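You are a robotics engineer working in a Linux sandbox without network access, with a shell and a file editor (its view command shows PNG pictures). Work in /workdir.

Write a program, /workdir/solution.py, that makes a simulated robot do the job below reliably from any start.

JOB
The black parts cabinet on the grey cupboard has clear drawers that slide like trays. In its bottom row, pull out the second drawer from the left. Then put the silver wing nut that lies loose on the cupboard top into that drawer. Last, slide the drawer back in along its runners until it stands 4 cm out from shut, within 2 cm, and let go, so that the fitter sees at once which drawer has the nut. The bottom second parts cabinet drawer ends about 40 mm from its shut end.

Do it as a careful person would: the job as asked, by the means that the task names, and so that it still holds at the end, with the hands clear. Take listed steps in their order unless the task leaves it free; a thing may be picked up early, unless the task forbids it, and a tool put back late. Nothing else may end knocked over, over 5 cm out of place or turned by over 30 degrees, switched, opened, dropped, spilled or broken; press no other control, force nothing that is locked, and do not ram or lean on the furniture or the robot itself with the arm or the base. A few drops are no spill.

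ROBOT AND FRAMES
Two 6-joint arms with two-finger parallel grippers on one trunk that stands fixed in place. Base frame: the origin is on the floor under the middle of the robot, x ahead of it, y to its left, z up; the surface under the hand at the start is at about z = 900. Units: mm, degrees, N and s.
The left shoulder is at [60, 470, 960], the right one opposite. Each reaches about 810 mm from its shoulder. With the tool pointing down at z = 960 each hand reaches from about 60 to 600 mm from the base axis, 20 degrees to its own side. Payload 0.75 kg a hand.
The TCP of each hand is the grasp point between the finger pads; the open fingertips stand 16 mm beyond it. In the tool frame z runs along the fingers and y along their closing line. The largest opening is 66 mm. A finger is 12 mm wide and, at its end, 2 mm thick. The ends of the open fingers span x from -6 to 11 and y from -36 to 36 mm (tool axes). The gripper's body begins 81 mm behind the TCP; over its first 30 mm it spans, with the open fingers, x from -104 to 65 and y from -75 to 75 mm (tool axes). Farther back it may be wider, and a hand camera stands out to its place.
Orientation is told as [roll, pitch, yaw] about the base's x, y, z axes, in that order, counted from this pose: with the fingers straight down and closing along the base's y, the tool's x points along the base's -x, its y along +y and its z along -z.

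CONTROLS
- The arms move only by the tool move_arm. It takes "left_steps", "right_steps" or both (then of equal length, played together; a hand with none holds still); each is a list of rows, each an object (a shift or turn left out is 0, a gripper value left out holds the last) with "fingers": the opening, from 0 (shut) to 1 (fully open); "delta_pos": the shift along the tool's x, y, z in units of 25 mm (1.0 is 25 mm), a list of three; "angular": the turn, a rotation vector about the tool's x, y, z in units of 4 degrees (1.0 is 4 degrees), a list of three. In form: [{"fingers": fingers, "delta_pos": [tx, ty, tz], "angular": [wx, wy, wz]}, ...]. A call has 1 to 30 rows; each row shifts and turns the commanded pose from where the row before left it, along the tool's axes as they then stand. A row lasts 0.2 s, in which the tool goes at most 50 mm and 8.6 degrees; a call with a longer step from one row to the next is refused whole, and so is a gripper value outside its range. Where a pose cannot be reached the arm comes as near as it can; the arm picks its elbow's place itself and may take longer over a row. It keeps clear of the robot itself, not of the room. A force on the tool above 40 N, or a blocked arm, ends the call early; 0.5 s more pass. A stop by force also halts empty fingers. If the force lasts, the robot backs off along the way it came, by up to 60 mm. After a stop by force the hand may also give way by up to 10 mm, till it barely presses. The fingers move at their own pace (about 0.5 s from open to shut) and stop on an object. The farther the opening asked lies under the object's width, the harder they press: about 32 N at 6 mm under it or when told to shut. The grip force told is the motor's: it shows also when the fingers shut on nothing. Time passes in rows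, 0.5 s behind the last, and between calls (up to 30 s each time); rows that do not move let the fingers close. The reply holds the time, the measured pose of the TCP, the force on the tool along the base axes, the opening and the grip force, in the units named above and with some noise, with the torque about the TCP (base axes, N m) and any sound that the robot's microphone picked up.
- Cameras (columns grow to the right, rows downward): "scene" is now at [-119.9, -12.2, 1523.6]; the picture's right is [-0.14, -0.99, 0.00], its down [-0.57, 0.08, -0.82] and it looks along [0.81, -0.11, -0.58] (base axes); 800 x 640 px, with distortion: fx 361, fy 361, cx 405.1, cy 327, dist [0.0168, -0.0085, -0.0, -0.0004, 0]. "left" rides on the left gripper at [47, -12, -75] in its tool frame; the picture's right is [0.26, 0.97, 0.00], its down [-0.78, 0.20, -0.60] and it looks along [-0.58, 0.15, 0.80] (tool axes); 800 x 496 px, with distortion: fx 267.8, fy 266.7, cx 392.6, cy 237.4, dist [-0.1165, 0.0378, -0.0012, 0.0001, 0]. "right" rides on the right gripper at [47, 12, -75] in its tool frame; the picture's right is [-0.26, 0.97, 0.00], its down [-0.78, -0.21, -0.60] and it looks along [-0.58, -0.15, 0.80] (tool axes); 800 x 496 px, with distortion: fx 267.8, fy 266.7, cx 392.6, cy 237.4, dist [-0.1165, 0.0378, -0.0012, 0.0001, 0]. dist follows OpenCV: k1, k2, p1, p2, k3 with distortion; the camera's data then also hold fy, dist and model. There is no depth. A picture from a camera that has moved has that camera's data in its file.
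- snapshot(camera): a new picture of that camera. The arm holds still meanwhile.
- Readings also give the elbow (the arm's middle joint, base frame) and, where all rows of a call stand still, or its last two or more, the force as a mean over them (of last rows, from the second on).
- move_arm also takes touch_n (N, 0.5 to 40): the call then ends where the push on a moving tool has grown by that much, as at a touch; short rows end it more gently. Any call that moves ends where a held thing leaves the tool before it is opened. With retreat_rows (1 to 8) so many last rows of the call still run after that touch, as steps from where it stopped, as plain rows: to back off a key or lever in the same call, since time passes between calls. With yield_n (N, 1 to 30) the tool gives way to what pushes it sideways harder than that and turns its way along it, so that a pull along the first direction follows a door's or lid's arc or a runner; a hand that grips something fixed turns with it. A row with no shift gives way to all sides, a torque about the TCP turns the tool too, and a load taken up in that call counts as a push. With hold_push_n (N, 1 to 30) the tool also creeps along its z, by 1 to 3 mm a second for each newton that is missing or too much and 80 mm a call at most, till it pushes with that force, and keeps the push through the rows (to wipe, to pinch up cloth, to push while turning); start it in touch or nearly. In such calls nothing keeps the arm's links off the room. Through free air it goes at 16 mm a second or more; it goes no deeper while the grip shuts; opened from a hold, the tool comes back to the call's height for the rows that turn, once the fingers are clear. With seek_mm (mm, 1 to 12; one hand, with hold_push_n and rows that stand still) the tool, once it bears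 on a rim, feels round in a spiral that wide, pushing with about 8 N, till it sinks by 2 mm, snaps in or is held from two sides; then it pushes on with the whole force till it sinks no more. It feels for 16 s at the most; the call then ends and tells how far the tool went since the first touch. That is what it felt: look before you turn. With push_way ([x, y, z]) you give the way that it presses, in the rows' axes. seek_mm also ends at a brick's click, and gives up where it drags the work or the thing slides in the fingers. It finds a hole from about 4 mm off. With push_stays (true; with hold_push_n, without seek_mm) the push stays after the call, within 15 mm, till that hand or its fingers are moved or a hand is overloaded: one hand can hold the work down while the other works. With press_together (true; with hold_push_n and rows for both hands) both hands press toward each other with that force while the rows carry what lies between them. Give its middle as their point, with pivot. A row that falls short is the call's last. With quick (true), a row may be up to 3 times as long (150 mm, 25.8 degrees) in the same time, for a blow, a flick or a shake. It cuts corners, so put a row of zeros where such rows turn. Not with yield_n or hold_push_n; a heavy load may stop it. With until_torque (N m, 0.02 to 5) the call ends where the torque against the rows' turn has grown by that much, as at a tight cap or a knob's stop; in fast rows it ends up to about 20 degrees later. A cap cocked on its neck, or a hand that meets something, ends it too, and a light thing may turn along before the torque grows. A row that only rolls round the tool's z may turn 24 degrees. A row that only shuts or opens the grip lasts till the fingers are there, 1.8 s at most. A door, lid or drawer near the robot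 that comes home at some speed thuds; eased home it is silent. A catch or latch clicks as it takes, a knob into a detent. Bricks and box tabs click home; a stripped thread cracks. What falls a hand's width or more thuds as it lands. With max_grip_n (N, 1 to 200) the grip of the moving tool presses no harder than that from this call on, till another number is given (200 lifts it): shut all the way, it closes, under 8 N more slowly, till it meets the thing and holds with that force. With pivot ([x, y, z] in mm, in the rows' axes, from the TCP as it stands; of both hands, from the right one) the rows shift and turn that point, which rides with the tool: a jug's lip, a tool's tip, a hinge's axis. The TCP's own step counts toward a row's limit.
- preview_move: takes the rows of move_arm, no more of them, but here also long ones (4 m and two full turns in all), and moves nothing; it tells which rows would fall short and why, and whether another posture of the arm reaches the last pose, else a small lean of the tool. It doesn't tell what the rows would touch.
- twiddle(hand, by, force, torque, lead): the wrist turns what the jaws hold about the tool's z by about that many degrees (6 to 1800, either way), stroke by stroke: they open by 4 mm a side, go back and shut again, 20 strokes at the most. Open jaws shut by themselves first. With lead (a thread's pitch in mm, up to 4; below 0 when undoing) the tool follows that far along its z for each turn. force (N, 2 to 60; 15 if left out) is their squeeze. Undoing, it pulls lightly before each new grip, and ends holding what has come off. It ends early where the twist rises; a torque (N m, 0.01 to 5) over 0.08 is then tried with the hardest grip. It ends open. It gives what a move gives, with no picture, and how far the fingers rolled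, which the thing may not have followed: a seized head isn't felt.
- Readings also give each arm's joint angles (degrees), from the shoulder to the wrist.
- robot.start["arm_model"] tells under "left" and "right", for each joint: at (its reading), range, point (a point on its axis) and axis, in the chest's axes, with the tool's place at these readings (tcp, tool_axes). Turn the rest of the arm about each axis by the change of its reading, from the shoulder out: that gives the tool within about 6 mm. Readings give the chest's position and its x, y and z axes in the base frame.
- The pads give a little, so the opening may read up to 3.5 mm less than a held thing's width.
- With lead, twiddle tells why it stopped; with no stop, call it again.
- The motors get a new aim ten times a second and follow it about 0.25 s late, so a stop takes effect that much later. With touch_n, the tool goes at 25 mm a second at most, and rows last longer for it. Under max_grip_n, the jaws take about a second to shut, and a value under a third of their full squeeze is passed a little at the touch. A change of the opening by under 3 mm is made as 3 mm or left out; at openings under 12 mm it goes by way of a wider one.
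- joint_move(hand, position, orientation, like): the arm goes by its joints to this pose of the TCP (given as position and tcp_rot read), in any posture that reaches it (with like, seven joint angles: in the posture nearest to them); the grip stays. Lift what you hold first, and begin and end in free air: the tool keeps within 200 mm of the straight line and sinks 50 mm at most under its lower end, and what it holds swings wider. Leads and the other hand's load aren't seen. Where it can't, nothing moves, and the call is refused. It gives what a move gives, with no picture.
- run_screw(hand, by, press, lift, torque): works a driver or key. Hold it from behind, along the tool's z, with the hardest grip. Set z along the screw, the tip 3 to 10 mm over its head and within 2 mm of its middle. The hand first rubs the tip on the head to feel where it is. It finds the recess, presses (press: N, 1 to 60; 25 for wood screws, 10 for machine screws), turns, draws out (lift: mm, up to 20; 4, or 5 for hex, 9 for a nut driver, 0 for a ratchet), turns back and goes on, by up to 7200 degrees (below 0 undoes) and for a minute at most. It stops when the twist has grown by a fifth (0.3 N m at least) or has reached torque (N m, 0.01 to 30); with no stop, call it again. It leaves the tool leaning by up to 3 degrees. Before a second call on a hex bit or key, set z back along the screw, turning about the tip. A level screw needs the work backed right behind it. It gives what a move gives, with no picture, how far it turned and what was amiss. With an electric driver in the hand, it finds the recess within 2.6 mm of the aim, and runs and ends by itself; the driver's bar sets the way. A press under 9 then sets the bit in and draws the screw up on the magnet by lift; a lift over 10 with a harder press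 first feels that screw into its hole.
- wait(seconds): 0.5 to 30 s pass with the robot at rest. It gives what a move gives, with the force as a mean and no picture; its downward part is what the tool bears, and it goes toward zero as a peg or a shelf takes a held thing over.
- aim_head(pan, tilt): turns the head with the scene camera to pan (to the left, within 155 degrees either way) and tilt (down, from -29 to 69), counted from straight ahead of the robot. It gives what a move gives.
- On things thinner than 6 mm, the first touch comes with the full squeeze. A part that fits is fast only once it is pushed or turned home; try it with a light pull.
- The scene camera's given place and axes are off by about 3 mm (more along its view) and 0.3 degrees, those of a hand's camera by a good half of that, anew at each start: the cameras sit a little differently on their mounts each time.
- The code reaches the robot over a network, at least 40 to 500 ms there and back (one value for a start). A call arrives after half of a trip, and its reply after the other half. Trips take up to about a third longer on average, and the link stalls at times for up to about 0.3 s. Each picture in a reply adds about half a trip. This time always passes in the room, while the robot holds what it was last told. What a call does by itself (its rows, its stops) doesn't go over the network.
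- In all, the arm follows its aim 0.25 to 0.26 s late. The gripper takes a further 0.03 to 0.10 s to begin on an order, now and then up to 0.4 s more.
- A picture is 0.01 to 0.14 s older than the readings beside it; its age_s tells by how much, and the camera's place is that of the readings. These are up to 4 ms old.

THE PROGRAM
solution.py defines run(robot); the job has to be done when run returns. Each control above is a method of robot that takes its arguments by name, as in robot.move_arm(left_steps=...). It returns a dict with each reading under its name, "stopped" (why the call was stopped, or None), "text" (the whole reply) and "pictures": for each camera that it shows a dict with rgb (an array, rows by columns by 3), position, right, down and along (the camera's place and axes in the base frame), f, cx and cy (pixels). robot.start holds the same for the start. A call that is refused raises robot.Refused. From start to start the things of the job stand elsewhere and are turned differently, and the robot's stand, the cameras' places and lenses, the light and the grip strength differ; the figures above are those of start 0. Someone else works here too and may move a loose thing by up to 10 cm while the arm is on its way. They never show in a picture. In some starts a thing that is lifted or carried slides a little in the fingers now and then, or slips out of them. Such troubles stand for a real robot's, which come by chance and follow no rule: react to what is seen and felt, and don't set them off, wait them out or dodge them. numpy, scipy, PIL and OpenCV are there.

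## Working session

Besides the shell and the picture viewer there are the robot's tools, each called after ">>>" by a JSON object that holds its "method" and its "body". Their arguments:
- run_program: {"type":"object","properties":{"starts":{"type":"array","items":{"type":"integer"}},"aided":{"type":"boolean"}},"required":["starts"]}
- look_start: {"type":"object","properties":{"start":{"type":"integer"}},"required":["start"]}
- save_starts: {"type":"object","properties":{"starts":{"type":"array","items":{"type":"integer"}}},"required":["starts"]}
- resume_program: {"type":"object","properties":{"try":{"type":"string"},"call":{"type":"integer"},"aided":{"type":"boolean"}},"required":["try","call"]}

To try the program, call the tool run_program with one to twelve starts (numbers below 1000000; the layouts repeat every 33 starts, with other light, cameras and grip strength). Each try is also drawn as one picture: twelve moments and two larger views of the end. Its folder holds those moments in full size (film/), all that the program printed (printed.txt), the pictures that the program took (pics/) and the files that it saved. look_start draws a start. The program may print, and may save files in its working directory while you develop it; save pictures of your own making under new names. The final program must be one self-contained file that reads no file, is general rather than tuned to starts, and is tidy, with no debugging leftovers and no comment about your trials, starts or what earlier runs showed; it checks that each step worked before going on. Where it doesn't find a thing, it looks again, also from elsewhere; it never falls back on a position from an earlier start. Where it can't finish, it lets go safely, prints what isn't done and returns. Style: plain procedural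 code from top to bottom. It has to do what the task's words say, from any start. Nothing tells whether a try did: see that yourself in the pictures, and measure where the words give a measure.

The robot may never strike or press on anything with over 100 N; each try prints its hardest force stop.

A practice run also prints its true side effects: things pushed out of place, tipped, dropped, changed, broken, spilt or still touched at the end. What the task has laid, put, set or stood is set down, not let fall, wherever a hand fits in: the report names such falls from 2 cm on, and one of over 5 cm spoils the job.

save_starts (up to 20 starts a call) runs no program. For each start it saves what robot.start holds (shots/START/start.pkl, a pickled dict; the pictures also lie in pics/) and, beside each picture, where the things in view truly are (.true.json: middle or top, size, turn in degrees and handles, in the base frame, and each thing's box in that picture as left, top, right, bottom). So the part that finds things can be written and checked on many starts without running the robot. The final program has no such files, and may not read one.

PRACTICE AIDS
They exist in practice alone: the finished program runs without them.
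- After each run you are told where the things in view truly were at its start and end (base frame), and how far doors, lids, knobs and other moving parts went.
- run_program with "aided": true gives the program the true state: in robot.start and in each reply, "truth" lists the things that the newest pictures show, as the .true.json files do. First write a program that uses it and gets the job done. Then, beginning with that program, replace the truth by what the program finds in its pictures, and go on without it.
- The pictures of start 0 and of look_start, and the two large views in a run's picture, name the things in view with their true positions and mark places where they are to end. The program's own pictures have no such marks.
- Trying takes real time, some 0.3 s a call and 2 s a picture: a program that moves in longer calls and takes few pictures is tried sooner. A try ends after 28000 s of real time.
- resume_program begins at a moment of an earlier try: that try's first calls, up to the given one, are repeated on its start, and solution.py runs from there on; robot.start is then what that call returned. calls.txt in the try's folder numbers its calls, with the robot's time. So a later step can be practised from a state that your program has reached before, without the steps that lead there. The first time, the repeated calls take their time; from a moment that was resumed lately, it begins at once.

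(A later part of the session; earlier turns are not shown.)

View /workdir/runs/028_start418/film.png

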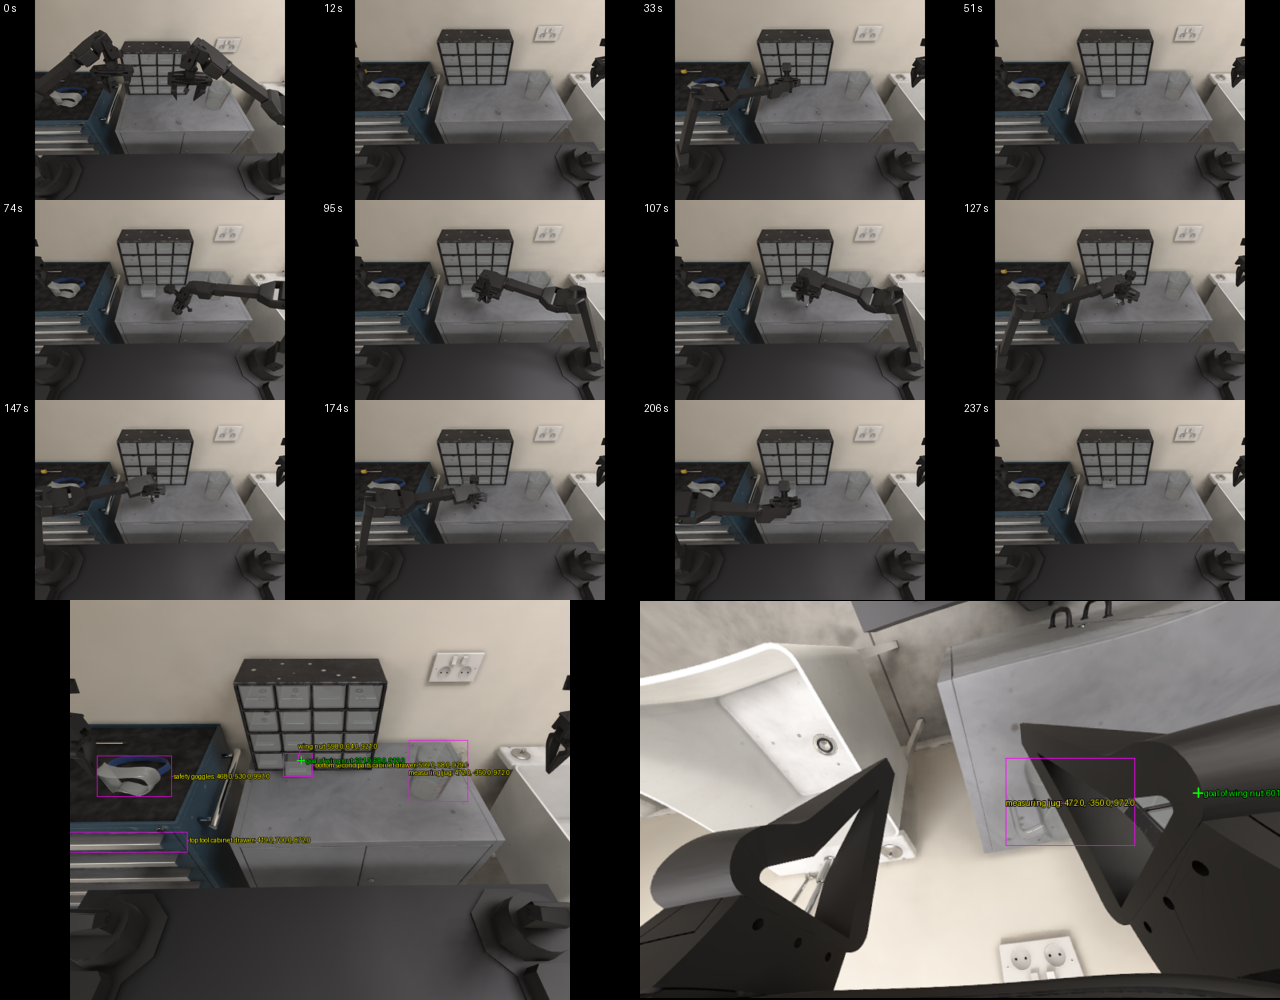

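>>> {"method": "run_program", "body": {"starts": [429,430,431,432,434,435,437,439,440,442,444,445]}}

```text
start 429: the program ran to its end; ended at 170 s after 89 calls; force stops 0; side effects: none; picture: runs/029_start429/film.png
truly, at the start (base frame, mm): bottom second parts cabinet drawer middle [638.0, 68.0, 929.0], slid to 0.0 (shut 0.0, open 125.0); wing nut middle [317.0, -85.0, 910.0], turned -71.0 degrees; bottom second parts cabinet drawer inside top [640.0, 68.0, 912.0], turned -90.0 degrees; measuring jug middle [403.0, -398.0, 972.0], turned -70.0 degrees; nut middle [614.0, 72.0, 1135.0], turned -74.0 degrees; washer middle [614.0, 162.0, 1132.0], turned -76.0 degrees; nut middle [614.0, 169.0, 1062.0], turned -57.0 degrees; top second parts cabinet drawer middle [638.0, 68.0, 1148.0], slid to 0.0 (shut 0.0, open 125.0); top left parts cabinet drawer middle [638.0, 166.0, 1148.0], slid to 0.0 (shut 0.0, open 125.0); second second parts cabinet drawer middle [638.0, 68.0, 1075.0], slid to 0.0 (shut 0.0, open 125.0); second left parts cabinet drawer middle [638.0, 166.0, 1075.0], slid to 0.0 (shut 0.0, open 125.0); nut middle [659.0, 69.0, 1135.0], turned -55.0 degrees; top third parts cabinet drawer middle [638.0, -29.0, 1148.0], slid to 0.0 (shut 0.0, open 125.0); washer middle [659.0, 167.0, 1132.0], turned -64.0 degrees; third second parts cabinet drawer middle [638.0, 68.0, 1002.0], slid to 0.0 (shut 0.0, open 125.0); third left parts cabinet drawer middle [638.0, 166.0, 1002.0], slid to 0.0 (shut 0.0, open 125.0)
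truly, at the end (base frame, mm): bottom second parts cabinet drawer middle [602.0, 68.0, 929.0], slid to 36.2 (shut 0.0, open 125.0); wing nut middle [603.0, 74.0, 921.0], turned 0.0 degrees; bottom second parts cabinet drawer inside top [603.0, 68.0, 912.0], turned -90.0 degrees; safety goggles middle [468.0, 530.0, 997.0], turned -100.0 degrees; measuring jug middle [403.0, -398.0, 972.0], turned -70.0 degrees; top tool cabinet drawer middle [419.0, 700.0, 872.0], slid to 0.0 (shut 0.0, open 375.0)
truly, parts that move: bottom second parts cabinet drawer slides from 0 (shut) to 125 (open) mm: 0 at the start, 0 to 122.5 on the way, 36.2 at the end; top second parts cabinet drawer slides from 0 (shut) to 125 (open) mm: 0 at the start, 0 to 0 on the way, 0 at the end; top left parts cabinet drawer slides from 0 (shut) to 125 (open) mm: 0 at the start, 0 to 0 on the way, 0 at the end; second second parts cabinet drawer slides from 0 (shut) to 125 (open) mm: 0 at the start, 0 to 0 on the way, 0 at the end; second left parts cabinet drawer slides from 0 (shut) to 125 (open) mm: 0 at the start, 0 to 0 on the way, 0 at the end; top third parts cabinet drawer slides from 0 (shut) to 125 (open) mm: 0 at the start, 0 to 0 on the way, 0 at the end; third second parts cabinet drawer slides from 0 (shut) to 125 (open) mm: 0 at the start, 0 to 0 on the way, 0 at the end; third left parts cabinet drawer slides from 0 (shut) to 125 (open) mm: 0 at the start, 0 to 0 on the way, 0 at the end
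Done: the wing nut is in the drawer, which stands 39 mm out.

start 430: the program ran to its end; ended at 140 s after 83 calls; force stops 0; side effects: none; picture: runs/029_start430/film.png
truly, at the start (base frame, mm): bottom second parts cabinet drawer middle [638.0, 68.0, 929.0], slid to 0.0 (shut 0.0, open 125.0); wing nut middle [389.0, 6.0, 910.0], turned 107.0 degrees; bottom second parts cabinet drawer inside top [640.0, 68.0, 912.0], turned -90.0 degrees; measuring jug middle [356.0, -350.0, 972.0], turned -70.0 degrees; washer middle [614.0, 162.0, 1132.0], turned -76.0 degrees; nut middle [614.0, 169.0, 1062.0], turned -57.0 degrees; nut middle [614.0, 72.0, 1135.0], turned -74.0 degrees; top left parts cabinet drawer middle [638.0, 166.0, 1148.0], slid to 0.0 (shut 0.0, open 125.0); second left parts cabinet drawer middle [638.0, 166.0, 1075.0], slid to 0.0 (shut 0.0, open 125.0); top second parts cabinet drawer middle [638.0, 68.0, 1148.0], slid to 0.0 (shut 0.0, open 125.0); washer middle [659.0, 167.0, 1132.0], turned -64.0 degrees; second second parts cabinet drawer middle [638.0, 68.0, 1075.0], slid to 0.0 (shut 0.0, open 125.0); third left parts cabinet drawer middle [638.0, 166.0, 1002.0], slid to 0.0 (shut 0.0, open 125.0); nut middle [660.0, 166.0, 1062.0], turned -25.0 degrees; nut middle [659.0, 69.0, 1135.0], turned -55.0 degrees; third second parts cabinet drawer middle [638.0, 68.0, 1002.0], slid to 0.0 (shut 0.0, open 125.0)
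truly, at the end (base frame, mm): bottom second parts cabinet drawer middle [600.0, 68.0, 929.0], slid to 37.6 (shut 0.0, open 125.0); wing nut middle [606.0, 69.0, 921.0], turned -176.0 degrees; bottom second parts cabinet drawer inside top [602.0, 68.0, 912.0], turned -90.0 degrees; safety goggles middle [468.0, 530.0, 997.0], turned -100.0 degrees; measuring jug middle [356.0, -350.0, 972.0], turned -70.0 degrees; top tool cabinet drawer middle [419.0, 700.0, 872.0], slid to 0.0 (shut 0.0, open 375.0)
truly, parts that move: bottom second parts cabinet drawer slides from 0 (shut) to 125 (open) mm: 0 at the start, 0 to 124.8 on the way, 37.6 at the end; top left parts cabinet drawer slides from 0 (shut) to 125 (open) mm: 0 at the start, 0 to 0 on the way, 0 at the end; second left parts cabinet drawer slides from 0 (shut) to 125 (open) mm: 0 at the start, 0 to 0 on the way, 0 at the end; top second parts cabinet drawer slides from 0 (shut) to 125 (open) mm: 0 at the start, 0 to 0 on the way, 0 at the end; second second parts cabinet drawer slides from 0 (shut) to 125 (open) mm: 0 at the start, 0 to 0 on the way, 0 at the end; third left parts cabinet drawer slides from 0 (shut) to 125 (open) mm: 0 at the start, 0 to 0 on the way, 0 at the end; third second parts cabinet drawer slides from 0 (shut) to 125 (open) mm: 0 at the start, 0 to 0 on the way, 0 at the end; top tool cabinet drawer slides from 0 (shut) to 375 (open) mm: 0 at the start, 0 to 0 on the way, 0 at the end
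Done: the wing nut is in the drawer, which stands 39 mm out.

start 431: the program ran to its end; ended at 181 s after 116 calls; force stops 0; side effects: none; picture: runs/029_start431/film.png
truly, at the start (base frame, mm): bottom second parts cabinet drawer middle [638.0, 68.0, 929.0], slid to 0.0 (shut 0.0, open 125.0); wing nut middle [347.0, -79.0, 910.0], turned -163.0 degrees; bottom second parts cabinet drawer inside top [640.0, 68.0, 912.0], turned -90.0 degrees; measuring jug middle [346.0, -350.0, 972.0], turned -70.0 degrees; washer middle [615.0, -126.0, 1132.0], turned -70.0 degrees; washer middle [614.0, 162.0, 1132.0], turned -76.0 degrees; nut middle [614.0, 72.0, 1135.0], turned -74.0 degrees; top right parts cabinet drawer middle [638.0, -125.0, 1148.0], slid to 0.0 (shut 0.0, open 125.0); nut middle [614.0, 169.0, 1062.0], turned -57.0 degrees; second right parts cabinet drawer middle [638.0, -125.0, 1075.0], slid to 0.0 (shut 0.0, open 125.0); top third parts cabinet drawer middle [638.0, -29.0, 1148.0], slid to 0.0 (shut 0.0, open 125.0); top left parts cabinet drawer middle [638.0, 166.0, 1148.0], slid to 0.0 (shut 0.0, open 125.0); second third parts cabinet drawer middle [638.0, -29.0, 1075.0], slid to 0.0 (shut 0.0, open 125.0); top second parts cabinet drawer middle [638.0, 68.0, 1148.0], slid to 0.0 (shut 0.0, open 125.0); second left parts cabinet drawer middle [638.0, 166.0, 1075.0], slid to 0.0 (shut 0.0, open 125.0); washer middle [660.0, -123.0, 1132.0], turned -60.0 degrees
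truly, at the end (base frame, mm): bottom second parts cabinet drawer middle [598.0, 68.0, 929.0], slid to 40.2 (shut 0.0, open 125.0); wing nut middle [613.0, 52.0, 917.0], turned -123.0 degrees; bottom second parts cabinet drawer inside top [599.0, 68.0, 912.0], turned -90.0 degrees; measuring jug middle [346.0, -350.0, 972.0], turned -70.0 degrees; safety goggles middle [468.0, 530.0, 997.0], turned -100.0 degrees; top tool cabinet drawer middle [419.0, 700.0, 872.0], slid to 0.0 (shut 0.0, open 375.0)
truly, parts that move: bottom second parts cabinet drawer slides from 0 (shut) to 125 (open) mm: 0 at the start, 0 to 124.8 on the way, 40.2 at the end; top right parts cabinet drawer slides from 0 (shut) to 125 (open) mm: 0 at the start, 0 to 0 on the way, 0 at the end; second right parts cabinet drawer slides from 0 (shut) to 125 (open) mm: 0 at the start, 0 to 0 on the way, 0 at the end; top third parts cabinet drawer slides from 0 (shut) to 125 (open) mm: 0 at the start, 0 to 0 on the way, 0 at the end; top left parts cabinet drawer slides from 0 (shut) to 125 (open) mm: 0 at the start, 0 to 0 on the way, 0 at the end; second third parts cabinet drawer slides from 0 (shut) to 125 (open) mm: 0 at the start, 0 to 0 on the way, 0 at the end; top second parts cabinet drawer slides from 0 (shut) to 125 (open) mm: 0 at the start, 0 to 0 on the way, 0 at the end; second left parts cabinet drawer slides from 0 (shut) to 125 (open) mm: 0 at the start, 0 to 0 on the way, 0 at the end
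Done: the wing nut is in the drawer, which stands 40 mm out.

start 432: the program ran to its end; ended at 204 s after 108 calls; force stops 0; side effects: none; picture: runs/029_start432/film.png
truly, at the start (base frame, mm): bottom second parts cabinet drawer middle [638.0, 18.0, 929.0], slid to 0.0 (shut 0.0, open 125.0); wing nut middle [409.0, -130.0, 910.0], turned 155.0 degrees; bottom second parts cabinet drawer inside top [640.0, 18.0, 912.0], turned -90.0 degrees; washer middle [615.0, 112.0, 1132.0], turned -76.0 degrees; nut middle [615.0, 22.0, 1135.0], turned -74.0 degrees; nut middle [615.0, 119.0, 1062.0], turned -57.0 degrees; top left parts cabinet drawer middle [638.0, 115.0, 1148.0], slid to 0.0 (shut 0.0, open 125.0); top second parts cabinet drawer middle [638.0, 18.0, 1148.0], slid to 0.0 (shut 0.0, open 125.0); washer middle [614.0, -176.0, 1132.0], turned -70.0 degrees; second left parts cabinet drawer middle [638.0, 115.0, 1075.0], slid to 0.0 (shut 0.0, open 125.0); second second parts cabinet drawer middle [638.0, 18.0, 1075.0], slid to 0.0 (shut 0.0, open 125.0); washer middle [660.0, 116.0, 1132.0], turned -64.0 degrees; nut middle [660.0, 19.0, 1135.0], turned -55.0 degrees; top right parts cabinet drawer middle [638.0, -176.0, 1148.0], slid to 0.0 (shut 0.0, open 125.0); third left parts cabinet drawer middle [638.0, 115.0, 1002.0], slid to 0.0 (shut 0.0, open 125.0); nut middle [660.0, 116.0, 1062.0], turned -25.0 degrees
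truly, at the end (base frame, mm): bottom second parts cabinet drawer middle [597.0, 18.0, 929.0], slid to 40.7 (shut 0.0, open 125.0); wing nut middle [596.0, 7.0, 921.0], turned 173.0 degrees; bottom second parts cabinet drawer inside top [599.0, 18.0, 912.0], turned -90.0 degrees; safety goggles middle [468.0, 480.0, 997.0], turned -100.0 degrees; measuring jug middle [530.0, -400.0, 972.0], turned -70.0 degrees; top tool cabinet drawer middle [419.0, 650.0, 872.0], slid to 0.0 (shut 0.0, open 375.0)
truly, parts that move: bottom second parts cabinet drawer slides from 0 (shut) to 125 (open) mm: 0 at the start, 0 to 124.6 on the way, 40.7 at the end; top left parts cabinet drawer slides from 0 (shut) to 125 (open) mm: 0 at the start, 0 to 0 on the way, 0 at the end; top second parts cabinet drawer slides from 0 (shut) to 125 (open) mm: 0 at the start, 0 to 0 on the way, 0 at the end; second left parts cabinet drawer slides from 0 (shut) to 125 (open) mm: 0 at the start, 0 to 0 on the way, 0 at the end; second second parts cabinet drawer slides from 0 (shut) to 125 (open) mm: 0 at the start, 0 to 0 on the way, 0 at the end; top right parts cabinet drawer slides from 0 (shut) to 125 (open) mm: 0 at the start, 0 to 0 on the way, 0 at the end; third left parts cabinet drawer slides from 0 (shut) to 125 (open) mm: 0 at the start, 0 to 0 on the way, 0 at the end; top tool cabinet drawer slides from 0 (shut) to 375 (open) mm: 0 at the start, 0 to 0 on the way, 0 at the end
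Done: the wing nut is in the drawer, which stands 41 mm out.

start 434: the program ran to its end; ended at 193 s after 122 calls; force stops 0; side effects: none; picture: runs/029_start434/film.png
truly, at the start (base frame, mm): bottom second parts cabinet drawer middle [638.0, -82.0, 929.0], slid to 0.0 (shut 0.0, open 125.0); wing nut middle [459.0, -145.0, 910.0], turned 62.0 degrees; bottom second parts cabinet drawer inside top [639.0, -82.0, 912.0], turned -90.0 degrees; washer middle [615.0, 12.0, 1132.0], turned -76.0 degrees; nut middle [615.0, 19.0, 1062.0], turned -57.0 degrees; nut middle [614.0, -78.0, 1135.0], turned -74.0 degrees; top left parts cabinet drawer middle [638.0, 15.0, 1148.0], slid to 0.0 (shut 0.0, open 125.0); second left parts cabinet drawer middle [638.0, 15.0, 1075.0], slid to 0.0 (shut 0.0, open 125.0); safety goggles middle [468.0, 380.0, 997.0], turned -100.0 degrees; washer middle [614.0, -276.0, 1132.0], turned -70.0 degrees; top third parts cabinet drawer middle [638.0, -179.0, 1148.0], slid to 0.0 (shut 0.0, open 125.0); top second parts cabinet drawer middle [638.0, -82.0, 1148.0], slid to 0.0 (shut 0.0, open 125.0); second third parts cabinet drawer middle [638.0, -179.0, 1075.0], slid to 0.0 (shut 0.0, open 125.0); washer middle [660.0, 16.0, 1132.0], turned -64.0 degrees; second second parts cabinet drawer middle [638.0, -82.0, 1075.0], slid to 0.0 (shut 0.0, open 125.0); third left parts cabinet drawer middle [638.0, 15.0, 1002.0], slid to 0.0 (shut 0.0, open 125.0)
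truly, at the end (base frame, mm): bottom second parts cabinet drawer middle [599.0, -82.0, 929.0], slid to 38.6 (shut 0.0, open 125.0); wing nut middle [600.0, -79.0, 921.0], turned -2.0 degrees; bottom second parts cabinet drawer inside top [601.0, -82.0, 912.0], turned -90.0 degrees; safety goggles middle [468.0, 380.0, 997.0], turned -100.0 degrees; measuring jug middle [514.0, -500.0, 972.0], turned -70.0 degrees; top tool cabinet drawer middle [419.0, 550.0, 872.0], slid to 0.0 (shut 0.0, open 375.0); torch middle [468.0, 700.0, 982.0], turned -70.0 degrees; washer middle [614.0, -276.0, 1132.0], turned -70.0 degrees; top right parts cabinet drawer middle [638.0, -276.0, 1148.0], slid to 0.0 (shut 0.0, open 125.0); second right parts cabinet drawer middle [638.0, -276.0, 1075.0], slid to 0.0 (shut 0.0, open 125.0); second tool cabinet drawer middle [419.0, 550.0, 779.0], slid to 0.0 (shut 0.0, open 375.0); flat screwdriver middle [628.0, 600.0, 975.0], turned -85.0 degrees; washer middle [659.0, -273.0, 1132.0], turned -60.0 degrees
truly, parts that move: bottom second parts cabinet drawer slides from 0 (shut) to 125 (open) mm: 0 at the start, 0 to 124.8 on the way, 38.6 at the end; top left parts cabinet drawer slides from 0 (shut) to 125 (open) mm: 0 at the start, 0 to 0 on the way, 0 at the end; second left parts cabinet drawer slides from 0 (shut) to 125 (open) mm: 0 at the start, 0 to 0 on the way, 0 at the end; top third parts cabinet drawer slides from 0 (shut) to 125 (open) mm: 0 at the start, 0 to 0 on the way, 0 at the end; top second parts cabinet drawer slides from 0 (shut) to 125 (open) mm: 0 at the start, 0 to 0 on the way, 0 at the end; second third parts cabinet drawer slides from 0 (shut) to 125 (open) mm: 0 at the start, 0 to 0 on the way, 0 at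 the end; second second parts cabinet drawer slides from 0 (shut) to 125 (open) mm: 0 at the start, 0 to 0 on the way, 0 at the end; third left parts cabinet drawer slides from 0 (shut) to 125 (open) mm: 0 at the start, 0 to 0 on the way, 0 at the end
Done: the wing nut is in the drawer, which stands 39 mm out.

start 435: the program ran to its end; ended at 209 s after 119 calls; force stops 0; side effects: none; picture: runs/029_start435/film.png
truly, at the start (base frame, mm): bottom second parts cabinet drawer middle [638.0, 18.0, 929.0], slid to 0.0 (shut 0.0, open 125.0); wing nut middle [440.0, -3.0, 910.0], turned 115.0 degrees; bottom second parts cabinet drawer inside top [640.0, 18.0, 912.0], turned -90.0 degrees; washer middle [615.0, 112.0, 1132.0], turned -76.0 degrees; washer middle [614.0, -176.0, 1132.0], turned -70.0 degrees; nut middle [615.0, 22.0, 1135.0], turned -74.0 degrees; nut middle [615.0, 119.0, 1062.0], turned -57.0 degrees; top third parts cabinet drawer middle [638.0, -79.0, 1148.0], slid to 0.0 (shut 0.0, open 125.0); top left parts cabinet drawer middle [638.0, 115.0, 1148.0], slid to 0.0 (shut 0.0, open 125.0); second third parts cabinet drawer middle [638.0, -79.0, 1075.0], slid to 0.0 (shut 0.0, open 125.0); top right parts cabinet drawer middle [638.0, -176.0, 1148.0], slid to 0.0 (shut 0.0, open 125.0); second left parts cabinet drawer middle [638.0, 115.0, 1075.0], slid to 0.0 (shut 0.0, open 125.0); top second parts cabinet drawer middle [638.0, 18.0, 1148.0], slid to 0.0 (shut 0.0, open 125.0); second right parts cabinet drawer middle [638.0, -176.0, 1075.0], slid to 0.0 (shut 0.0, open 125.0); second second parts cabinet drawer middle [638.0, 18.0, 1075.0], slid to 0.0 (shut 0.0, open 125.0); washer middle [660.0, 116.0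, 1132.0], turned -64.0 degrees
truly, at the end (base frame, mm): bottom second parts cabinet drawer middle [598.0, 18.0, 929.0], slid to 39.4 (shut 0.0, open 125.0); wing nut middle [593.0, 12.0, 921.0], turned 173.0 degrees; bottom second parts cabinet drawer inside top [600.0, 18.0, 912.0], turned -90.0 degrees; safety goggles middle [468.0, 480.0, 997.0], turned -100.0 degrees; measuring jug middle [520.0, -400.0, 972.0], turned -70.0 degrees; top tool cabinet drawer middle [419.0, 650.0, 872.0], slid to 0.0 (shut 0.0, open 375.0)
truly, parts that move: bottom second parts cabinet drawer slides from 0 (shut) to 125 (open) mm: 0 at the start, 0 to 123.8 on the way, 39.4 at the end; top third parts cabinet drawer slides from 0 (shut) to 125 (open) mm: 0 at the start, 0 to 0 on the way, 0 at the end; top left parts cabinet drawer slides from 0 (shut) to 125 (open) mm: 0 at the start, 0 to 0 on the way, 0 at the end; second third parts cabinet drawer slides from 0 (shut) to 125 (open) mm: 0 at the start, 0 to 0 on the way, 0 at the end; top right parts cabinet drawer slides from 0 (shut) to 125 (open) mm: 0 at the start, 0 to 0 on the way, 0 at the end; second left parts cabinet drawer slides from 0 (shut) to 125 (open) mm: 0 at the start, 0 to 0 on the way, 0 at the end; top second parts cabinet drawer slides from 0 (shut) to 125 (open) mm: 0 at the start, 0 to 0 on the way, 0 at the end; second right parts cabinet drawer slides from 0 (shut) to 125 (open) mm: 0 at the start, 0 to 0 on the way, 0 at the end
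Done: the wing nut is in the drawer, which stands 39 mm out.

start 437: the program ran to its end; ended at 202 s after 116 calls; force stops 0; side effects: none; picture: runs/029_start437/film.png
truly, at the start (base frame, mm): bottom second parts cabinet drawer middle [638.0, 19.0, 929.0], slid to 0.0 (shut 0.0, open 125.0); wing nut middle [410.0, -85.0, 910.0], turned 56.0 degrees; bottom second parts cabinet drawer inside top [640.0, 19.0, 912.0], turned -90.0 degrees; washer middle [614.0, 112.0, 1132.0], turned -76.0 degrees; washer middle [615.0, -176.0, 1132.0], turned -70.0 degrees; nut middle [614.0, 119.0, 1062.0], turned -57.0 degrees; nut middle [614.0, 22.0, 1135.0], turned -74.0 degrees; top left parts cabinet drawer middle [638.0, 116.0, 1148.0], slid to 0.0 (shut 0.0, open 125.0); measuring jug middle [463.0, -400.0, 972.0], turned -70.0 degrees; top right parts cabinet drawer middle [638.0, -175.0, 1148.0], slid to 0.0 (shut 0.0, open 125.0); top third parts cabinet drawer middle [638.0, -78.0, 1148.0], slid to 0.0 (shut 0.0, open 125.0); second left parts cabinet drawer middle [638.0, 116.0, 1075.0], slid to 0.0 (shut 0.0, open 125.0); second right parts cabinet drawer middle [638.0, -175.0, 1075.0], slid to 0.0 (shut 0.0, open 125.0); second third parts cabinet drawer middle [638.0, -78.0, 1075.0], slid to 0.0 (shut 0.0, open 125.0); top second parts cabinet drawer middle [638.0, 19.0, 1148.0], slid to 0.0 (shut 0.0, open 125.0); washer middle [659.0, 117.0, 1132.0], turned -64.0 degrees
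truly, at the end (base frame, mm): bottom second parts cabinet drawer middle [598.0, 19.0, 929.0], slid to 40.0 (shut 0.0, open 125.0); wing nut middle [590.0, 8.0, 921.0], turned -4.0 degrees; bottom second parts cabinet drawer inside top [600.0, 19.0, 912.0], turned -90.0 degrees; safety goggles middle [468.0, 480.0, 997.0], turned -100.0 degrees; measuring jug middle [463.0, -400.0, 972.0], turned -70.0 degrees; top tool cabinet drawer middle [419.0, 650.0, 872.0], slid to 0.0 (shut 0.0, open 375.0); torch middle [468.0, 800.0, 982.0], turned -70.0 degrees
truly, parts that move: bottom second parts cabinet drawer slides from 0 (shut) to 125 (open) mm: 0 at the start, 0 to 124.8 on the way, 40 at the end; top left parts cabinet drawer slides from 0 (shut) to 125 (open) mm: 0 at the start, 0 to 0 on the way, 0 at the end; top right parts cabinet drawer slides from 0 (shut) to 125 (open) mm: 0 at the start, 0 to 0 on the way, 0 at the end; top third parts cabinet drawer slides from 0 (shut) to 125 (open) mm: 0 at the start, 0 to 0 on the way, 0 at the end; second left parts cabinet drawer slides from 0 (shut) to 125 (open) mm: 0 at the start, 0 to 0 on the way, 0 at the end; second right parts cabinet drawer slides from 0 (shut) to 125 (open) mm: 0 at the start, 0 to 0 on the way, 0 at the end; second third parts cabinet drawer slides from 0 (shut) to 125 (open) mm: 0 at the start, 0 to 0 on the way, 0 at the end; top second parts cabinet drawer slides from 0 (shut) to 125 (open) mm: 0 at the start, 0 to 0 on the way, 0 at the end
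Done: the wing nut is in the drawer, which stands 40 mm out.

start 439: the program ran to its end; ended at 169 s after 74 calls; force stops 0; side effects: none; picture: runs/029_start439/film.png
truly, at the start (base frame, mm): bottom second parts cabinet drawer middle [638.0, -32.0, 929.0], slid to 0.0 (shut 0.0, open 125.0); wing nut middle [466.0, -135.0, 910.0], turned -120.0 degrees; bottom second parts cabinet drawer inside top [640.0, -32.0, 912.0], turned -90.0 degrees; washer middle [614.0, 62.0, 1132.0], turned -76.0 degrees; measuring jug middle [403.0, -399.0, 972.0], turned -70.0 degrees; nut middle [614.0, 69.0, 1062.0], turned -57.0 degrees; top left parts cabinet drawer middle [638.0, 66.0, 1148.0], slid to 0.0 (shut 0.0, open 125.0); nut middle [614.0, -28.0, 1135.0], turned -74.0 degrees; washer middle [615.0, -226.0, 1132.0], turned -70.0 degrees; second left parts cabinet drawer middle [638.0, 66.0, 1075.0], slid to 0.0 (shut 0.0, open 125.0); top third parts cabinet drawer middle [638.0, -128.0, 1148.0], slid to 0.0 (shut 0.0, open 125.0); washer middle [659.0, 67.0, 1132.0], turned -64.0 degrees; top second parts cabinet drawer middle [638.0, -32.0, 1148.0], slid to 0.0 (shut 0.0, open 125.0); second third parts cabinet drawer middle [638.0, -128.0, 1075.0], slid to 0.0 (shut 0.0, open 125.0); top right parts cabinet drawer middle [638.0, -225.0, 1148.0], slid to 0.0 (shut 0.0, open 125.0); second second parts cabinet drawer middle [638.0, -32.0, 1075.0], slid to 0.0 (shut 0.0, open 125.0)
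truly, at the end (base frame, mm): bottom second parts cabinet drawer middle [599.0, -32.0, 929.0], slid to 39.0 (shut 0.0, open 125.0); wing nut middle [599.0, -24.0, 921.0], turned 174.0 degrees; bottom second parts cabinet drawer inside top [601.0, -32.0, 912.0], turned -90.0 degrees; safety goggles middle [468.0, 430.0, 997.0], turned -100.0 degrees; measuring jug middle [403.0, -399.0, 972.0], turned -70.0 degrees; top tool cabinet drawer middle [419.0, 600.0, 872.0], slid to 0.0 (shut 0.0, open 375.0); torch middle [468.0, 750.0, 982.0], turned -70.0 degrees; washer middle [615.0, -226.0, 1132.0], turned -70.0 degrees; second tool cabinet drawer middle [419.0, 600.0, 779.0], slid to 0.0 (shut 0.0, open 375.0)
truly, parts that move: bottom second parts cabinet drawer slides from 0 (shut) to 125 (open) mm: 0 at the start, 0 to 124.8 on the way, 39 at the end; top left parts cabinet drawer slides from 0 (shut) to 125 (open) mm: 0 at the start, 0 to 0 on the way, 0 at the end; second left parts cabinet drawer slides from 0 (shut) to 125 (open) mm: 0 at the start, 0 to 0 on the way, 0 at the end; top third parts cabinet drawer slides from 0 (shut) to 125 (open) mm: 0 at the start, 0 to 0 on the way, 0 at the end; top second parts cabinet drawer slides from 0 (shut) to 125 (open) mm: 0 at the start, 0 to 0 on the way, 0 at the end; second third parts cabinet drawer slides from 0 (shut) to 125 (open) mm: 0 at the start, 0 to 0 on the way, 0 at the end; top right parts cabinet drawer slides from 0 (shut) to 125 (open) mm: 0 at the start, 0 to 0 on the way, 0 at the end; second second parts cabinet drawer slides from 0 (shut) to 125 (open) mm: 0 at the start, 0 to 0 on the way, 0 at the end
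Done: the wing nut is in the drawer, which stands 40 mm out.

start 440: the program ran to its end; ended at 129 s after 67 calls; force stops 0; side effects: none; picture: runs/029_start440/film.png
truly, at the start (base frame, mm): bottom second parts cabinet drawer middle [638.0, 119.0, 929.0], slid to 0.0 (shut 0.0, open 125.0); wing nut middle [360.0, 94.0, 910.0], turned -19.0 degrees; bottom second parts cabinet drawer inside top [640.0, 119.0, 912.0], turned -90.0 degrees; measuring jug middle [403.0, -336.0, 972.0], turned -70.0 degrees; washer middle [614.0, 212.0, 1132.0], turned -76.0 degrees; nut middle [614.0, 122.0, 1135.0], turned -74.0 degrees; nut middle [614.0, 219.0, 1062.0], turned -57.0 degrees; top left parts cabinet drawer middle [638.0, 216.0, 1148.0], slid to 0.0 (shut 0.0, open 125.0); top second parts cabinet drawer middle [638.0, 119.0, 1148.0], slid to 0.0 (shut 0.0, open 125.0); second left parts cabinet drawer middle [638.0, 216.0, 1075.0], slid to 0.0 (shut 0.0, open 125.0); washer middle [659.0, 217.0, 1132.0], turned -64.0 degrees; second second parts cabinet drawer middle [638.0, 119.0, 1075.0], slid to 0.0 (shut 0.0, open 125.0); nut middle [659.0, 119.0, 1135.0], turned -55.0 degrees; nut middle [660.0, 216.0, 1062.0], turned -25.0 degrees; third left parts cabinet drawer middle [638.0, 216.0, 1002.0], slid to 0.0 (shut 0.0, open 125.0); top third parts cabinet drawer middle [638.0, 22.0, 1148.0], slid to 0.0 (shut 0.0, open 125.0)
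truly, at the end (base frame, mm): bottom second parts cabinet drawer middle [600.0, 119.0, 929.0], slid to 38.3 (shut 0.0, open 125.0); wing nut middle [601.0, 116.0, 921.0], turned 2.0 degrees; bottom second parts cabinet drawer inside top [601.0, 119.0, 912.0], turned -90.0 degrees; safety goggles middle [468.0, 580.0, 997.0], turned -100.0 degrees; measuring jug middle [403.0, -336.0, 972.0], turned -70.0 degrees; top tool cabinet drawer middle [419.0, 750.0, 872.0], slid to 0.0 (shut 0.0, open 375.0); nut middle [614.0, 219.0, 1062.0], turned -57.0 degrees
truly, parts that move: bottom second parts cabinet drawer slides from 0 (shut) to 125 (open) mm: 0 at the start, 0 to 124.8 on the way, 38.3 at the end; top left parts cabinet drawer slides from 0 (shut) to 125 (open) mm: 0 at the start, 0 to 0 on the way, 0 at the end; top second parts cabinet drawer slides from 0 (shut) to 125 (open) mm: 0 at the start, 0 to 0 on the way, 0 at the end; second left parts cabinet drawer slides from 0 (shut) to 125 (open) mm: 0 at the start, 0 to 0 on the way, 0 at the end; second second parts cabinet drawer slides from 0 (shut) to 125 (open) mm: 0 at the start, 0 to 0 on the way, 0 at the end; third left parts cabinet drawer slides from 0 (shut) to 125 (open) mm: 0 at the start, 0 to 0 on the way, 0 at the end; top third parts cabinet drawer slides from 0 (shut) to 125 (open) mm: 0 at the start, 0 to 0 on the way, 0 at the end; second socket switch turns from -7 (shut) to 7 (open) degrees: 7 at the start, 7 to 7 on the way, 7 at the end
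Done: the wing nut is in the drawer, which stands 40 mm out.

start 442: the program ran to its end; ended at 196 s after 120 calls; force stops 0; side effects: none; picture: runs/029_start442/film.png
truly, at the start (base frame, mm): bottom second parts cabinet drawer middle [638.0, 18.0, 929.0], slid to 0.0 (shut 0.0, open 125.0); wing nut middle [412.0, -118.0, 910.0], turned 44.0 degrees; bottom second parts cabinet drawer inside top [640.0, 18.0, 912.0], turned -90.0 degrees; measuring jug middle [403.0, -367.0, 972.0], turned -70.0 degrees; washer middle [615.0, 112.0, 1132.0], turned -76.0 degrees; washer middle [614.0, -176.0, 1132.0], turned -70.0 degrees; nut middle [615.0, 119.0, 1062.0], turned -57.0 degrees; nut middle [615.0, 22.0, 1135.0], turned -74.0 degrees; top left parts cabinet drawer middle [638.0, 115.0, 1148.0], slid to 0.0 (shut 0.0, open 125.0); top right parts cabinet drawer middle [638.0, -176.0, 1148.0], slid to 0.0 (shut 0.0, open 125.0); top third parts cabinet drawer middle [638.0, -79.0, 1148.0], slid to 0.0 (shut 0.0, open 125.0); second left parts cabinet drawer middle [638.0, 115.0, 1075.0], slid to 0.0 (shut 0.0, open 125.0); second right parts cabinet drawer middle [638.0, -176.0, 1075.0], slid to 0.0 (shut 0.0, open 125.0); second third parts cabinet drawer middle [638.0, -79.0, 1075.0], slid to 0.0 (shut 0.0, open 125.0); top second parts cabinet drawer middle [638.0, 18.0, 1148.0], slid to 0.0 (shut 0.0, open 125.0); washer middle [660.0, 116.0, 1132.0], turned -64.0 degrees
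truly, at the end (base frame, mm): bottom second parts cabinet drawer middle [596.0, 18.0, 929.0], slid to 41.8 (shut 0.0, open 125.0); wing nut middle [592.0, 2.0, 918.0], turned -19.0 degrees; bottom second parts cabinet drawer inside top [598.0, 18.0, 912.0], turned -90.0 degrees; safety goggles middle [468.0, 480.0, 997.0], turned -100.0 degrees; measuring jug middle [403.0, -367.0, 972.0], turned -70.0 degrees; top tool cabinet drawer middle [419.0, 650.0, 872.0], slid to 0.0 (shut 0.0, open 375.0); torch middle [468.0, 800.0, 982.0], turned -70.0 degrees
truly, parts that move: bottom second parts cabinet drawer slides from 0 (shut) to 125 (open) mm: 0 at the start, 0 to 124.8 on the way, 41.8 at the end; top left parts cabinet drawer slides from 0 (shut) to 125 (open) mm: 0 at the start, 0 to 0 on the way, 0 at the end; top right parts cabinet drawer slides from 0 (shut) to 125 (open) mm: 0 at the start, 0 to 0 on the way, 0 at the end; top third parts cabinet drawer slides from 0 (shut) to 125 (open) mm: 0 at the start, 0 to 0 on the way, 0 at the end; second left parts cabinet drawer slides from 0 (shut) to 125 (open) mm: 0 at the start, 0 to 0 on the way, 0 at the end; second right parts cabinet drawer slides from 0 (shut) to 125 (open) mm: 0 at the start, 0 to 0 on the way, 0 at the end; second third parts cabinet drawer slides from 0 (shut) to 125 (open) mm: 0 at the start, 0 to 0 on the way, 0 at the end; top second parts cabinet drawer slides from 0 (shut) to 125 (open) mm: 0 at the start, 0 to 0 on the way, 0 at the end
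Done: the wing nut is in the drawer, which stands 41 mm out.

start 444: the program ran to its end; ended at 127 s after 69 calls; force stops 0; side effects: none; picture: runs/029_start444/film.png
truly, at the start (base frame, mm): bottom second parts cabinet drawer middle [638.0, 68.0, 929.0], slid to 0.0 (shut 0.0, open 125.0); wing nut middle [394.0, 6.0, 910.0], turned 100.0 degrees; bottom second parts cabinet drawer inside top [640.0, 68.0, 912.0], turned -90.0 degrees; measuring jug middle [469.0, -350.0, 972.0], turned -70.0 degrees; washer middle [614.0, 162.0, 1132.0], turned -76.0 degrees; nut middle [614.0, 169.0, 1062.0], turned -57.0 degrees; nut middle [614.0, 72.0, 1135.0], turned -74.0 degrees; top left parts cabinet drawer middle [638.0, 166.0, 1148.0], slid to 0.0 (shut 0.0, open 125.0); second left parts cabinet drawer middle [638.0, 166.0, 1075.0], slid to 0.0 (shut 0.0, open 125.0); top second parts cabinet drawer middle [638.0, 68.0, 1148.0], slid to 0.0 (shut 0.0, open 125.0); washer middle [659.0, 167.0, 1132.0], turned -64.0 degrees; second second parts cabinet drawer middle [638.0, 68.0, 1075.0], slid to 0.0 (shut 0.0, open 125.0); nut middle [660.0, 166.0, 1062.0], turned -25.0 degrees; third left parts cabinet drawer middle [638.0, 166.0, 1002.0], slid to 0.0 (shut 0.0, open 125.0); nut middle [659.0, 69.0, 1135.0], turned -55.0 degrees; third second parts cabinet drawer middle [638.0, 68.0, 1002.0], slid to 0.0 (shut 0.0, open 125.0)
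truly, at the end (base frame, mm): bottom second parts cabinet drawer middle [597.0, 68.0, 929.0], slid to 40.7 (shut 0.0, open 125.0); wing nut middle [595.0, 75.0, 921.0], turned 170.0 degrees; bottom second parts cabinet drawer inside top [599.0, 68.0, 912.0], turned -90.0 degrees; safety goggles middle [468.0, 530.0, 997.0], turned -100.0 degrees; measuring jug middle [469.0, -350.0, 972.0], turned -70.0 degrees; top tool cabinet drawer middle [419.0, 700.0, 872.0], slid to 0.0 (shut 0.0, open 375.0)
truly, parts that move: bottom second parts cabinet drawer slides from 0 (shut) to 125 (open) mm: 0 at the start, 0 to 124.8 on the way, 40.7 at the end; top left parts cabinet drawer slides from 0 (shut) to 125 (open) mm: 0 at the start, 0 to 0 on the way, 0 at the end; second left parts cabinet drawer slides from 0 (shut) to 125 (open) mm: 0 at the start, 0 to 0 on the way, 0 at the end; top second parts cabinet drawer slides from 0 (shut) to 125 (open) mm: 0 at the start, 0 to 0 on the way, 0 at the end; second second parts cabinet drawer slides from 0 (shut) to 125 (open) mm: 0 at the start, 0 to 0 on the way, 0 at the end; third left parts cabinet drawer slides from 0 (shut) to 125 (open) mm: 0 at the start, 0 to 0 on the way, 0 at the end; third second parts cabinet drawer slides from 0 (shut) to 125 (open) mm: 0 at the start, 0 to 0 on the way, 0 at the end; top tool cabinet drawer slides from 0 (shut) to 375 (open) mm: 0 at the start, 0 to 0 on the way, 0 at the end
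Done: the wing nut is in the drawer, which stands 40 mm out.

start 445: the program ran to its end; ended at 212 s after 115 calls; force stops 0; side effects: none; picture: runs/029_start445/film.png
truly, at the start (base frame, mm): bottom second parts cabinet drawer middle [638.0, 18.0, 929.0], slid to 0.0 (shut 0.0, open 125.0); wing nut middle [411.0, -156.0, 910.0], turned 113.0 degrees; bottom second parts cabinet drawer inside top [640.0, 18.0, 912.0], turned -90.0 degrees; measuring jug middle [341.0, -400.0, 972.0], turned -70.0 degrees; washer middle [614.0, -176.0, 1132.0], turned -70.0 degrees; washer middle [615.0, 112.0, 1132.0], turned -76.0 degrees; nut middle [615.0, 22.0, 1135.0], turned -74.0 degrees; top third parts cabinet drawer middle [638.0, -79.0, 1148.0], slid to 0.0 (shut 0.0, open 125.0); top right parts cabinet drawer middle [638.0, -176.0, 1148.0], slid to 0.0 (shut 0.0, open 125.0); nut middle [615.0, 119.0, 1062.0], turned -57.0 degrees; second third parts cabinet drawer middle [638.0, -79.0, 1075.0], slid to 0.0 (shut 0.0, open 125.0); second right parts cabinet drawer middle [638.0, -176.0, 1075.0], slid to 0.0 (shut 0.0, open 125.0); top left parts cabinet drawer middle [638.0, 115.0, 1148.0], slid to 0.0 (shut 0.0, open 125.0); top second parts cabinet drawer middle [638.0, 18.0, 1148.0], slid to 0.0 (shut 0.0, open 125.0); second left parts cabinet drawer middle [638.0, 115.0, 1075.0], slid to 0.0 (shut 0.0, open 125.0); washer middle [659.0, -173.0, 1132.0], turned -60.0 degrees
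truly, at the end (base frame, mm): bottom second parts cabinet drawer middle [598.0, 18.0, 929.0], slid to 40.0 (shut 0.0, open 125.0); wing nut middle [594.0, 8.0, 921.0], turned 175.0 degrees; bottom second parts cabinet drawer inside top [599.0, 18.0, 912.0], turned -90.0 degrees; measuring jug middle [341.0, -400.0, 972.0], turned -70.0 degrees; safety goggles middle [468.0, 480.0, 997.0], turned -100.0 degrees; top tool cabinet drawer middle [419.0, 650.0, 872.0], slid to 0.0 (shut 0.0, open 375.0)
truly, parts that move: bottom second parts cabinet drawer slides from 0 (shut) to 125 (open) mm: 0 at the start, 0 to 124.8 on the way, 40 at the end; top third parts cabinet drawer slides from 0 (shut) to 125 (open) mm: 0 at the start, 0 to 0 on the way, 0 at the end; top right parts cabinet drawer slides from 0 (shut) to 125 (open) mm: 0 at the start, 0 to 0 on the way, 0 at the end; second third parts cabinet drawer slides from 0 (shut) to 125 (open) mm: 0 at the start, 0 to 0 on the way, 0 at the end; second right parts cabinet drawer slides from 0 (shut) to 125 (open) mm: 0 at the start, 0 to 0 on the way, 0 at the end; top left parts cabinet drawer slides from 0 (shut) to 125 (open) mm: 0 at the start, 0 to 0 on the way, 0 at the end; top second parts cabinet drawer slides from 0 (shut) to 125 (open) mm: 0 at the start, 0 to 0 on the way, 0 at the end; second left parts cabinet drawer slides from 0 (shut) to 125 (open) mm: 0 at the start, 0 to 0 on the way, 0 at the end
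Done: the wing nut is in the drawer, which stands 41 mm out.
```

```bash
cd /workdir && cmp solution.py final_v4.py && echo same && cat runs/028_*/printed.txt runs/029_*/printed.txt | sed 's/[0-9]\+/N/' | sort | uniq -c; ls runs/029_start431/pics | grep png | tr '\n' ' '; echo; ls runs/028_start410/pics | grep png | tr '\n' ' '; echo; ls runs/029_start442/pics | grep png | tr '\n' ' '; echo; grep -n '#' solution.py | cut -c1-130; grep -ho "ended.*\|slip.*\|thud.*" runs/02[89]_*/calls.txt | sort | uniq -c | head
```

```text
same
     24 Done: the wing nut is in the drawer, which stands N mm out.
000_left.png 000_right.png 000_scene.png 005_scene.png 007_scene.png 010_left.png 012_left.png 015_left.png 021_left.png 027_scene.png 030_right.png 032_right.png 035_right.png 045_right.png 055_right.png 071_scene.png 074_left.png 076_left.png 085_left.png 105_left.png 107_left.png 109_left.png 115_left.png 118_left.png 120_left.png 127_left.png 129_left.png 
000_left.png 000_right.png 000_scene.png 005_scene.png 007_scene.png 010_left.png 012_left.png 018_left.png 025_left.png 031_scene.png 034_left.png 036_left.png 047_left.png 057_left.png 059_left.png 063_left.png 070_left.png 073_left.png 077_left.png 085_left.png 087_left.png 
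000_left.png 000_right.png 000_scene.png 005_scene.png 007_scene.png 010_left.png 012_left.png 014_left.png 022_left.png 028_scene.png 031_right.png 033_right.png 036_right.png 040_scene.png 043_right.png 045_right.png 055_right.png 065_right.png 083_scene.png 086_left.png 088_left.png 098_left.png 107_left.png 109_left.png 111_left.png 117_left.png 120_left.png 123_left.png 130_left.png 132_left.png 
15:# The cabinet and its drawers (mm).
26:# The hands (mm, tool axes) and the joints (degrees, from the waist to the wrist).
35:# How far an arm may be off from its readings: six joint angles, then a shift.
55:# ---------------------------------------------------------------- arm kinematics
144:# ---------------------------------------------------------------- free room
211:# ---------------------------------------------------------------- moving
370:# ---------------------------------------------------------------- cameras
408:# ---------------------------------------------------------------- the cabinet's black grid
537:# ---------------------------------------------------------------- the wing nut
628:# ---------------------------------------------------------------- finding the cabinet
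665:# ---------------------------------------------------------------- the drawer
729:# ---------------------------------------------------------------- choosing poses
730:# A pose is a row: the fingertips' x, y and z, then the hand's roll, pitch and yaw.
821:# ---------------------------------------------------------------- looking for the nut
877:# ---------------------------------------------------------------- handling the nut
1010:# ---------------------------------------------------------------- the job
```

```bash
cd /workdir && rm -f pics/z.png && python3 - <<'E'
import glob, cv2, numpy as np
rows=[]
for r in ("028_start410","029_start431","029_start442"):
    f=[p for p in sorted(glob.glob(f"runs/{r}/pics/*.png")) if "scene" not in p][-9:-3]
    t=[]
    for p in f:
        im=cv2.imread(p)[60:400,230:570].copy()
        im=cv2.resize(im,(300,300))
        cv2.putText(im,r[-3:]+" "+p.split('/')[-1][:-4],(4,16),0,0.5,(0,0,255),1)
        t.append(im)
    rows.append(np.hstack(t))
cv2.imwrite("pics/z.png",np.vstack(rows))
E
```

```text
(no output)
```

View /workdir/pics/z.png

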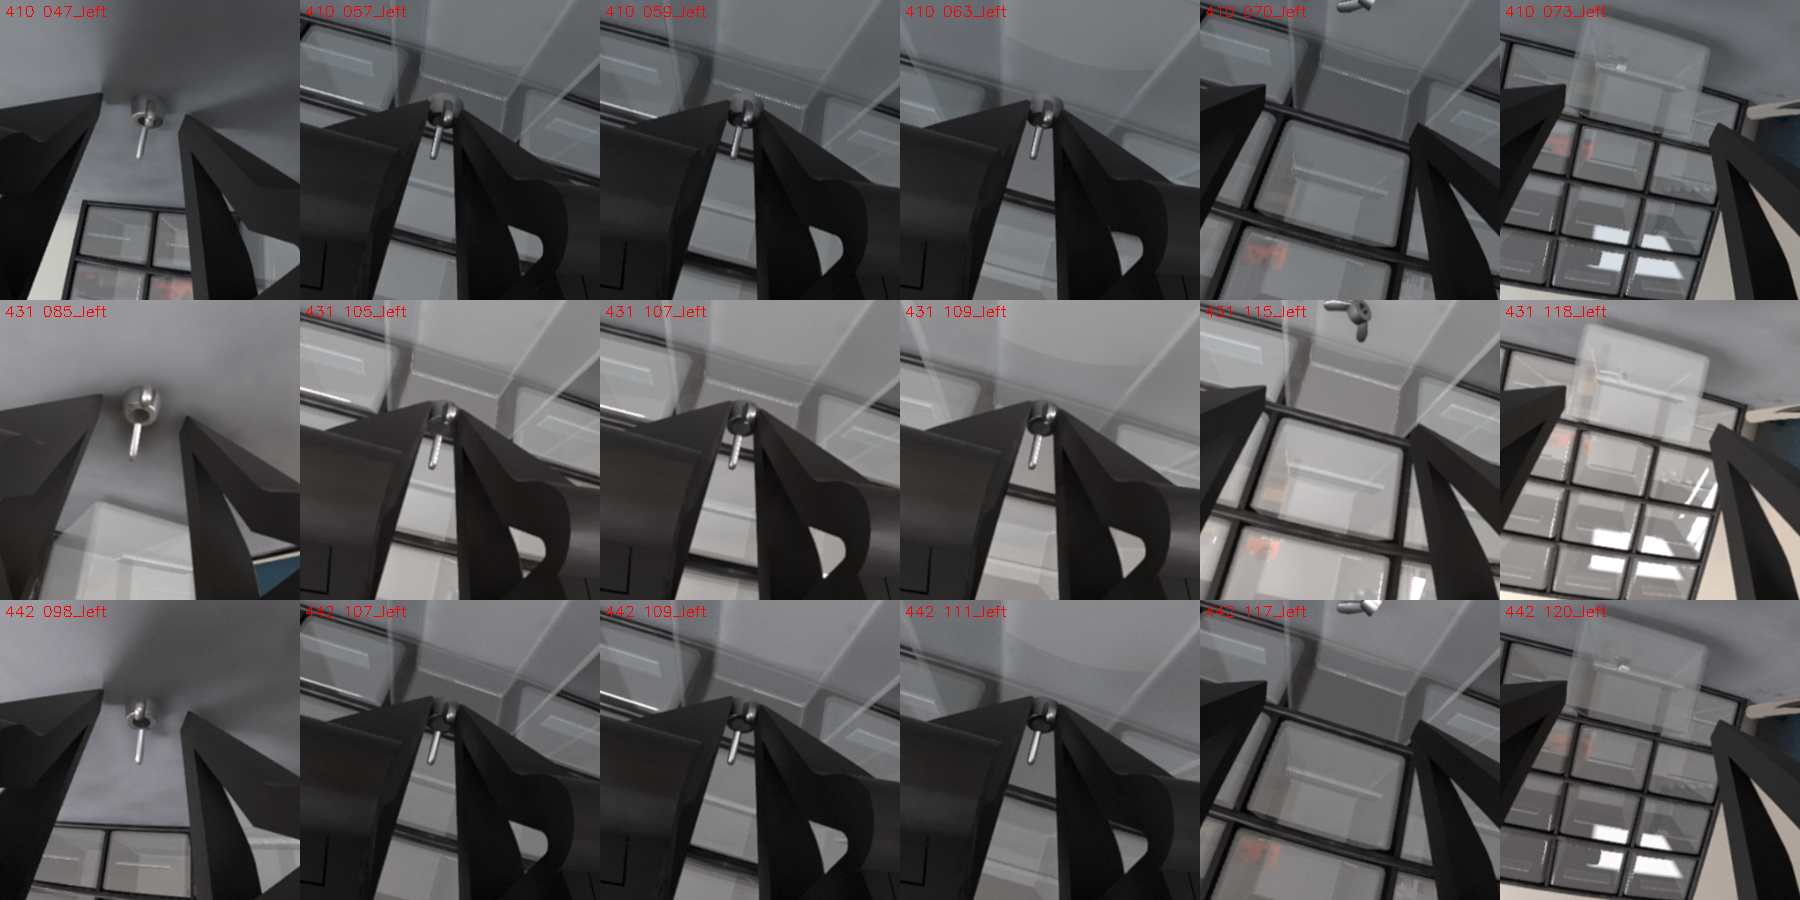

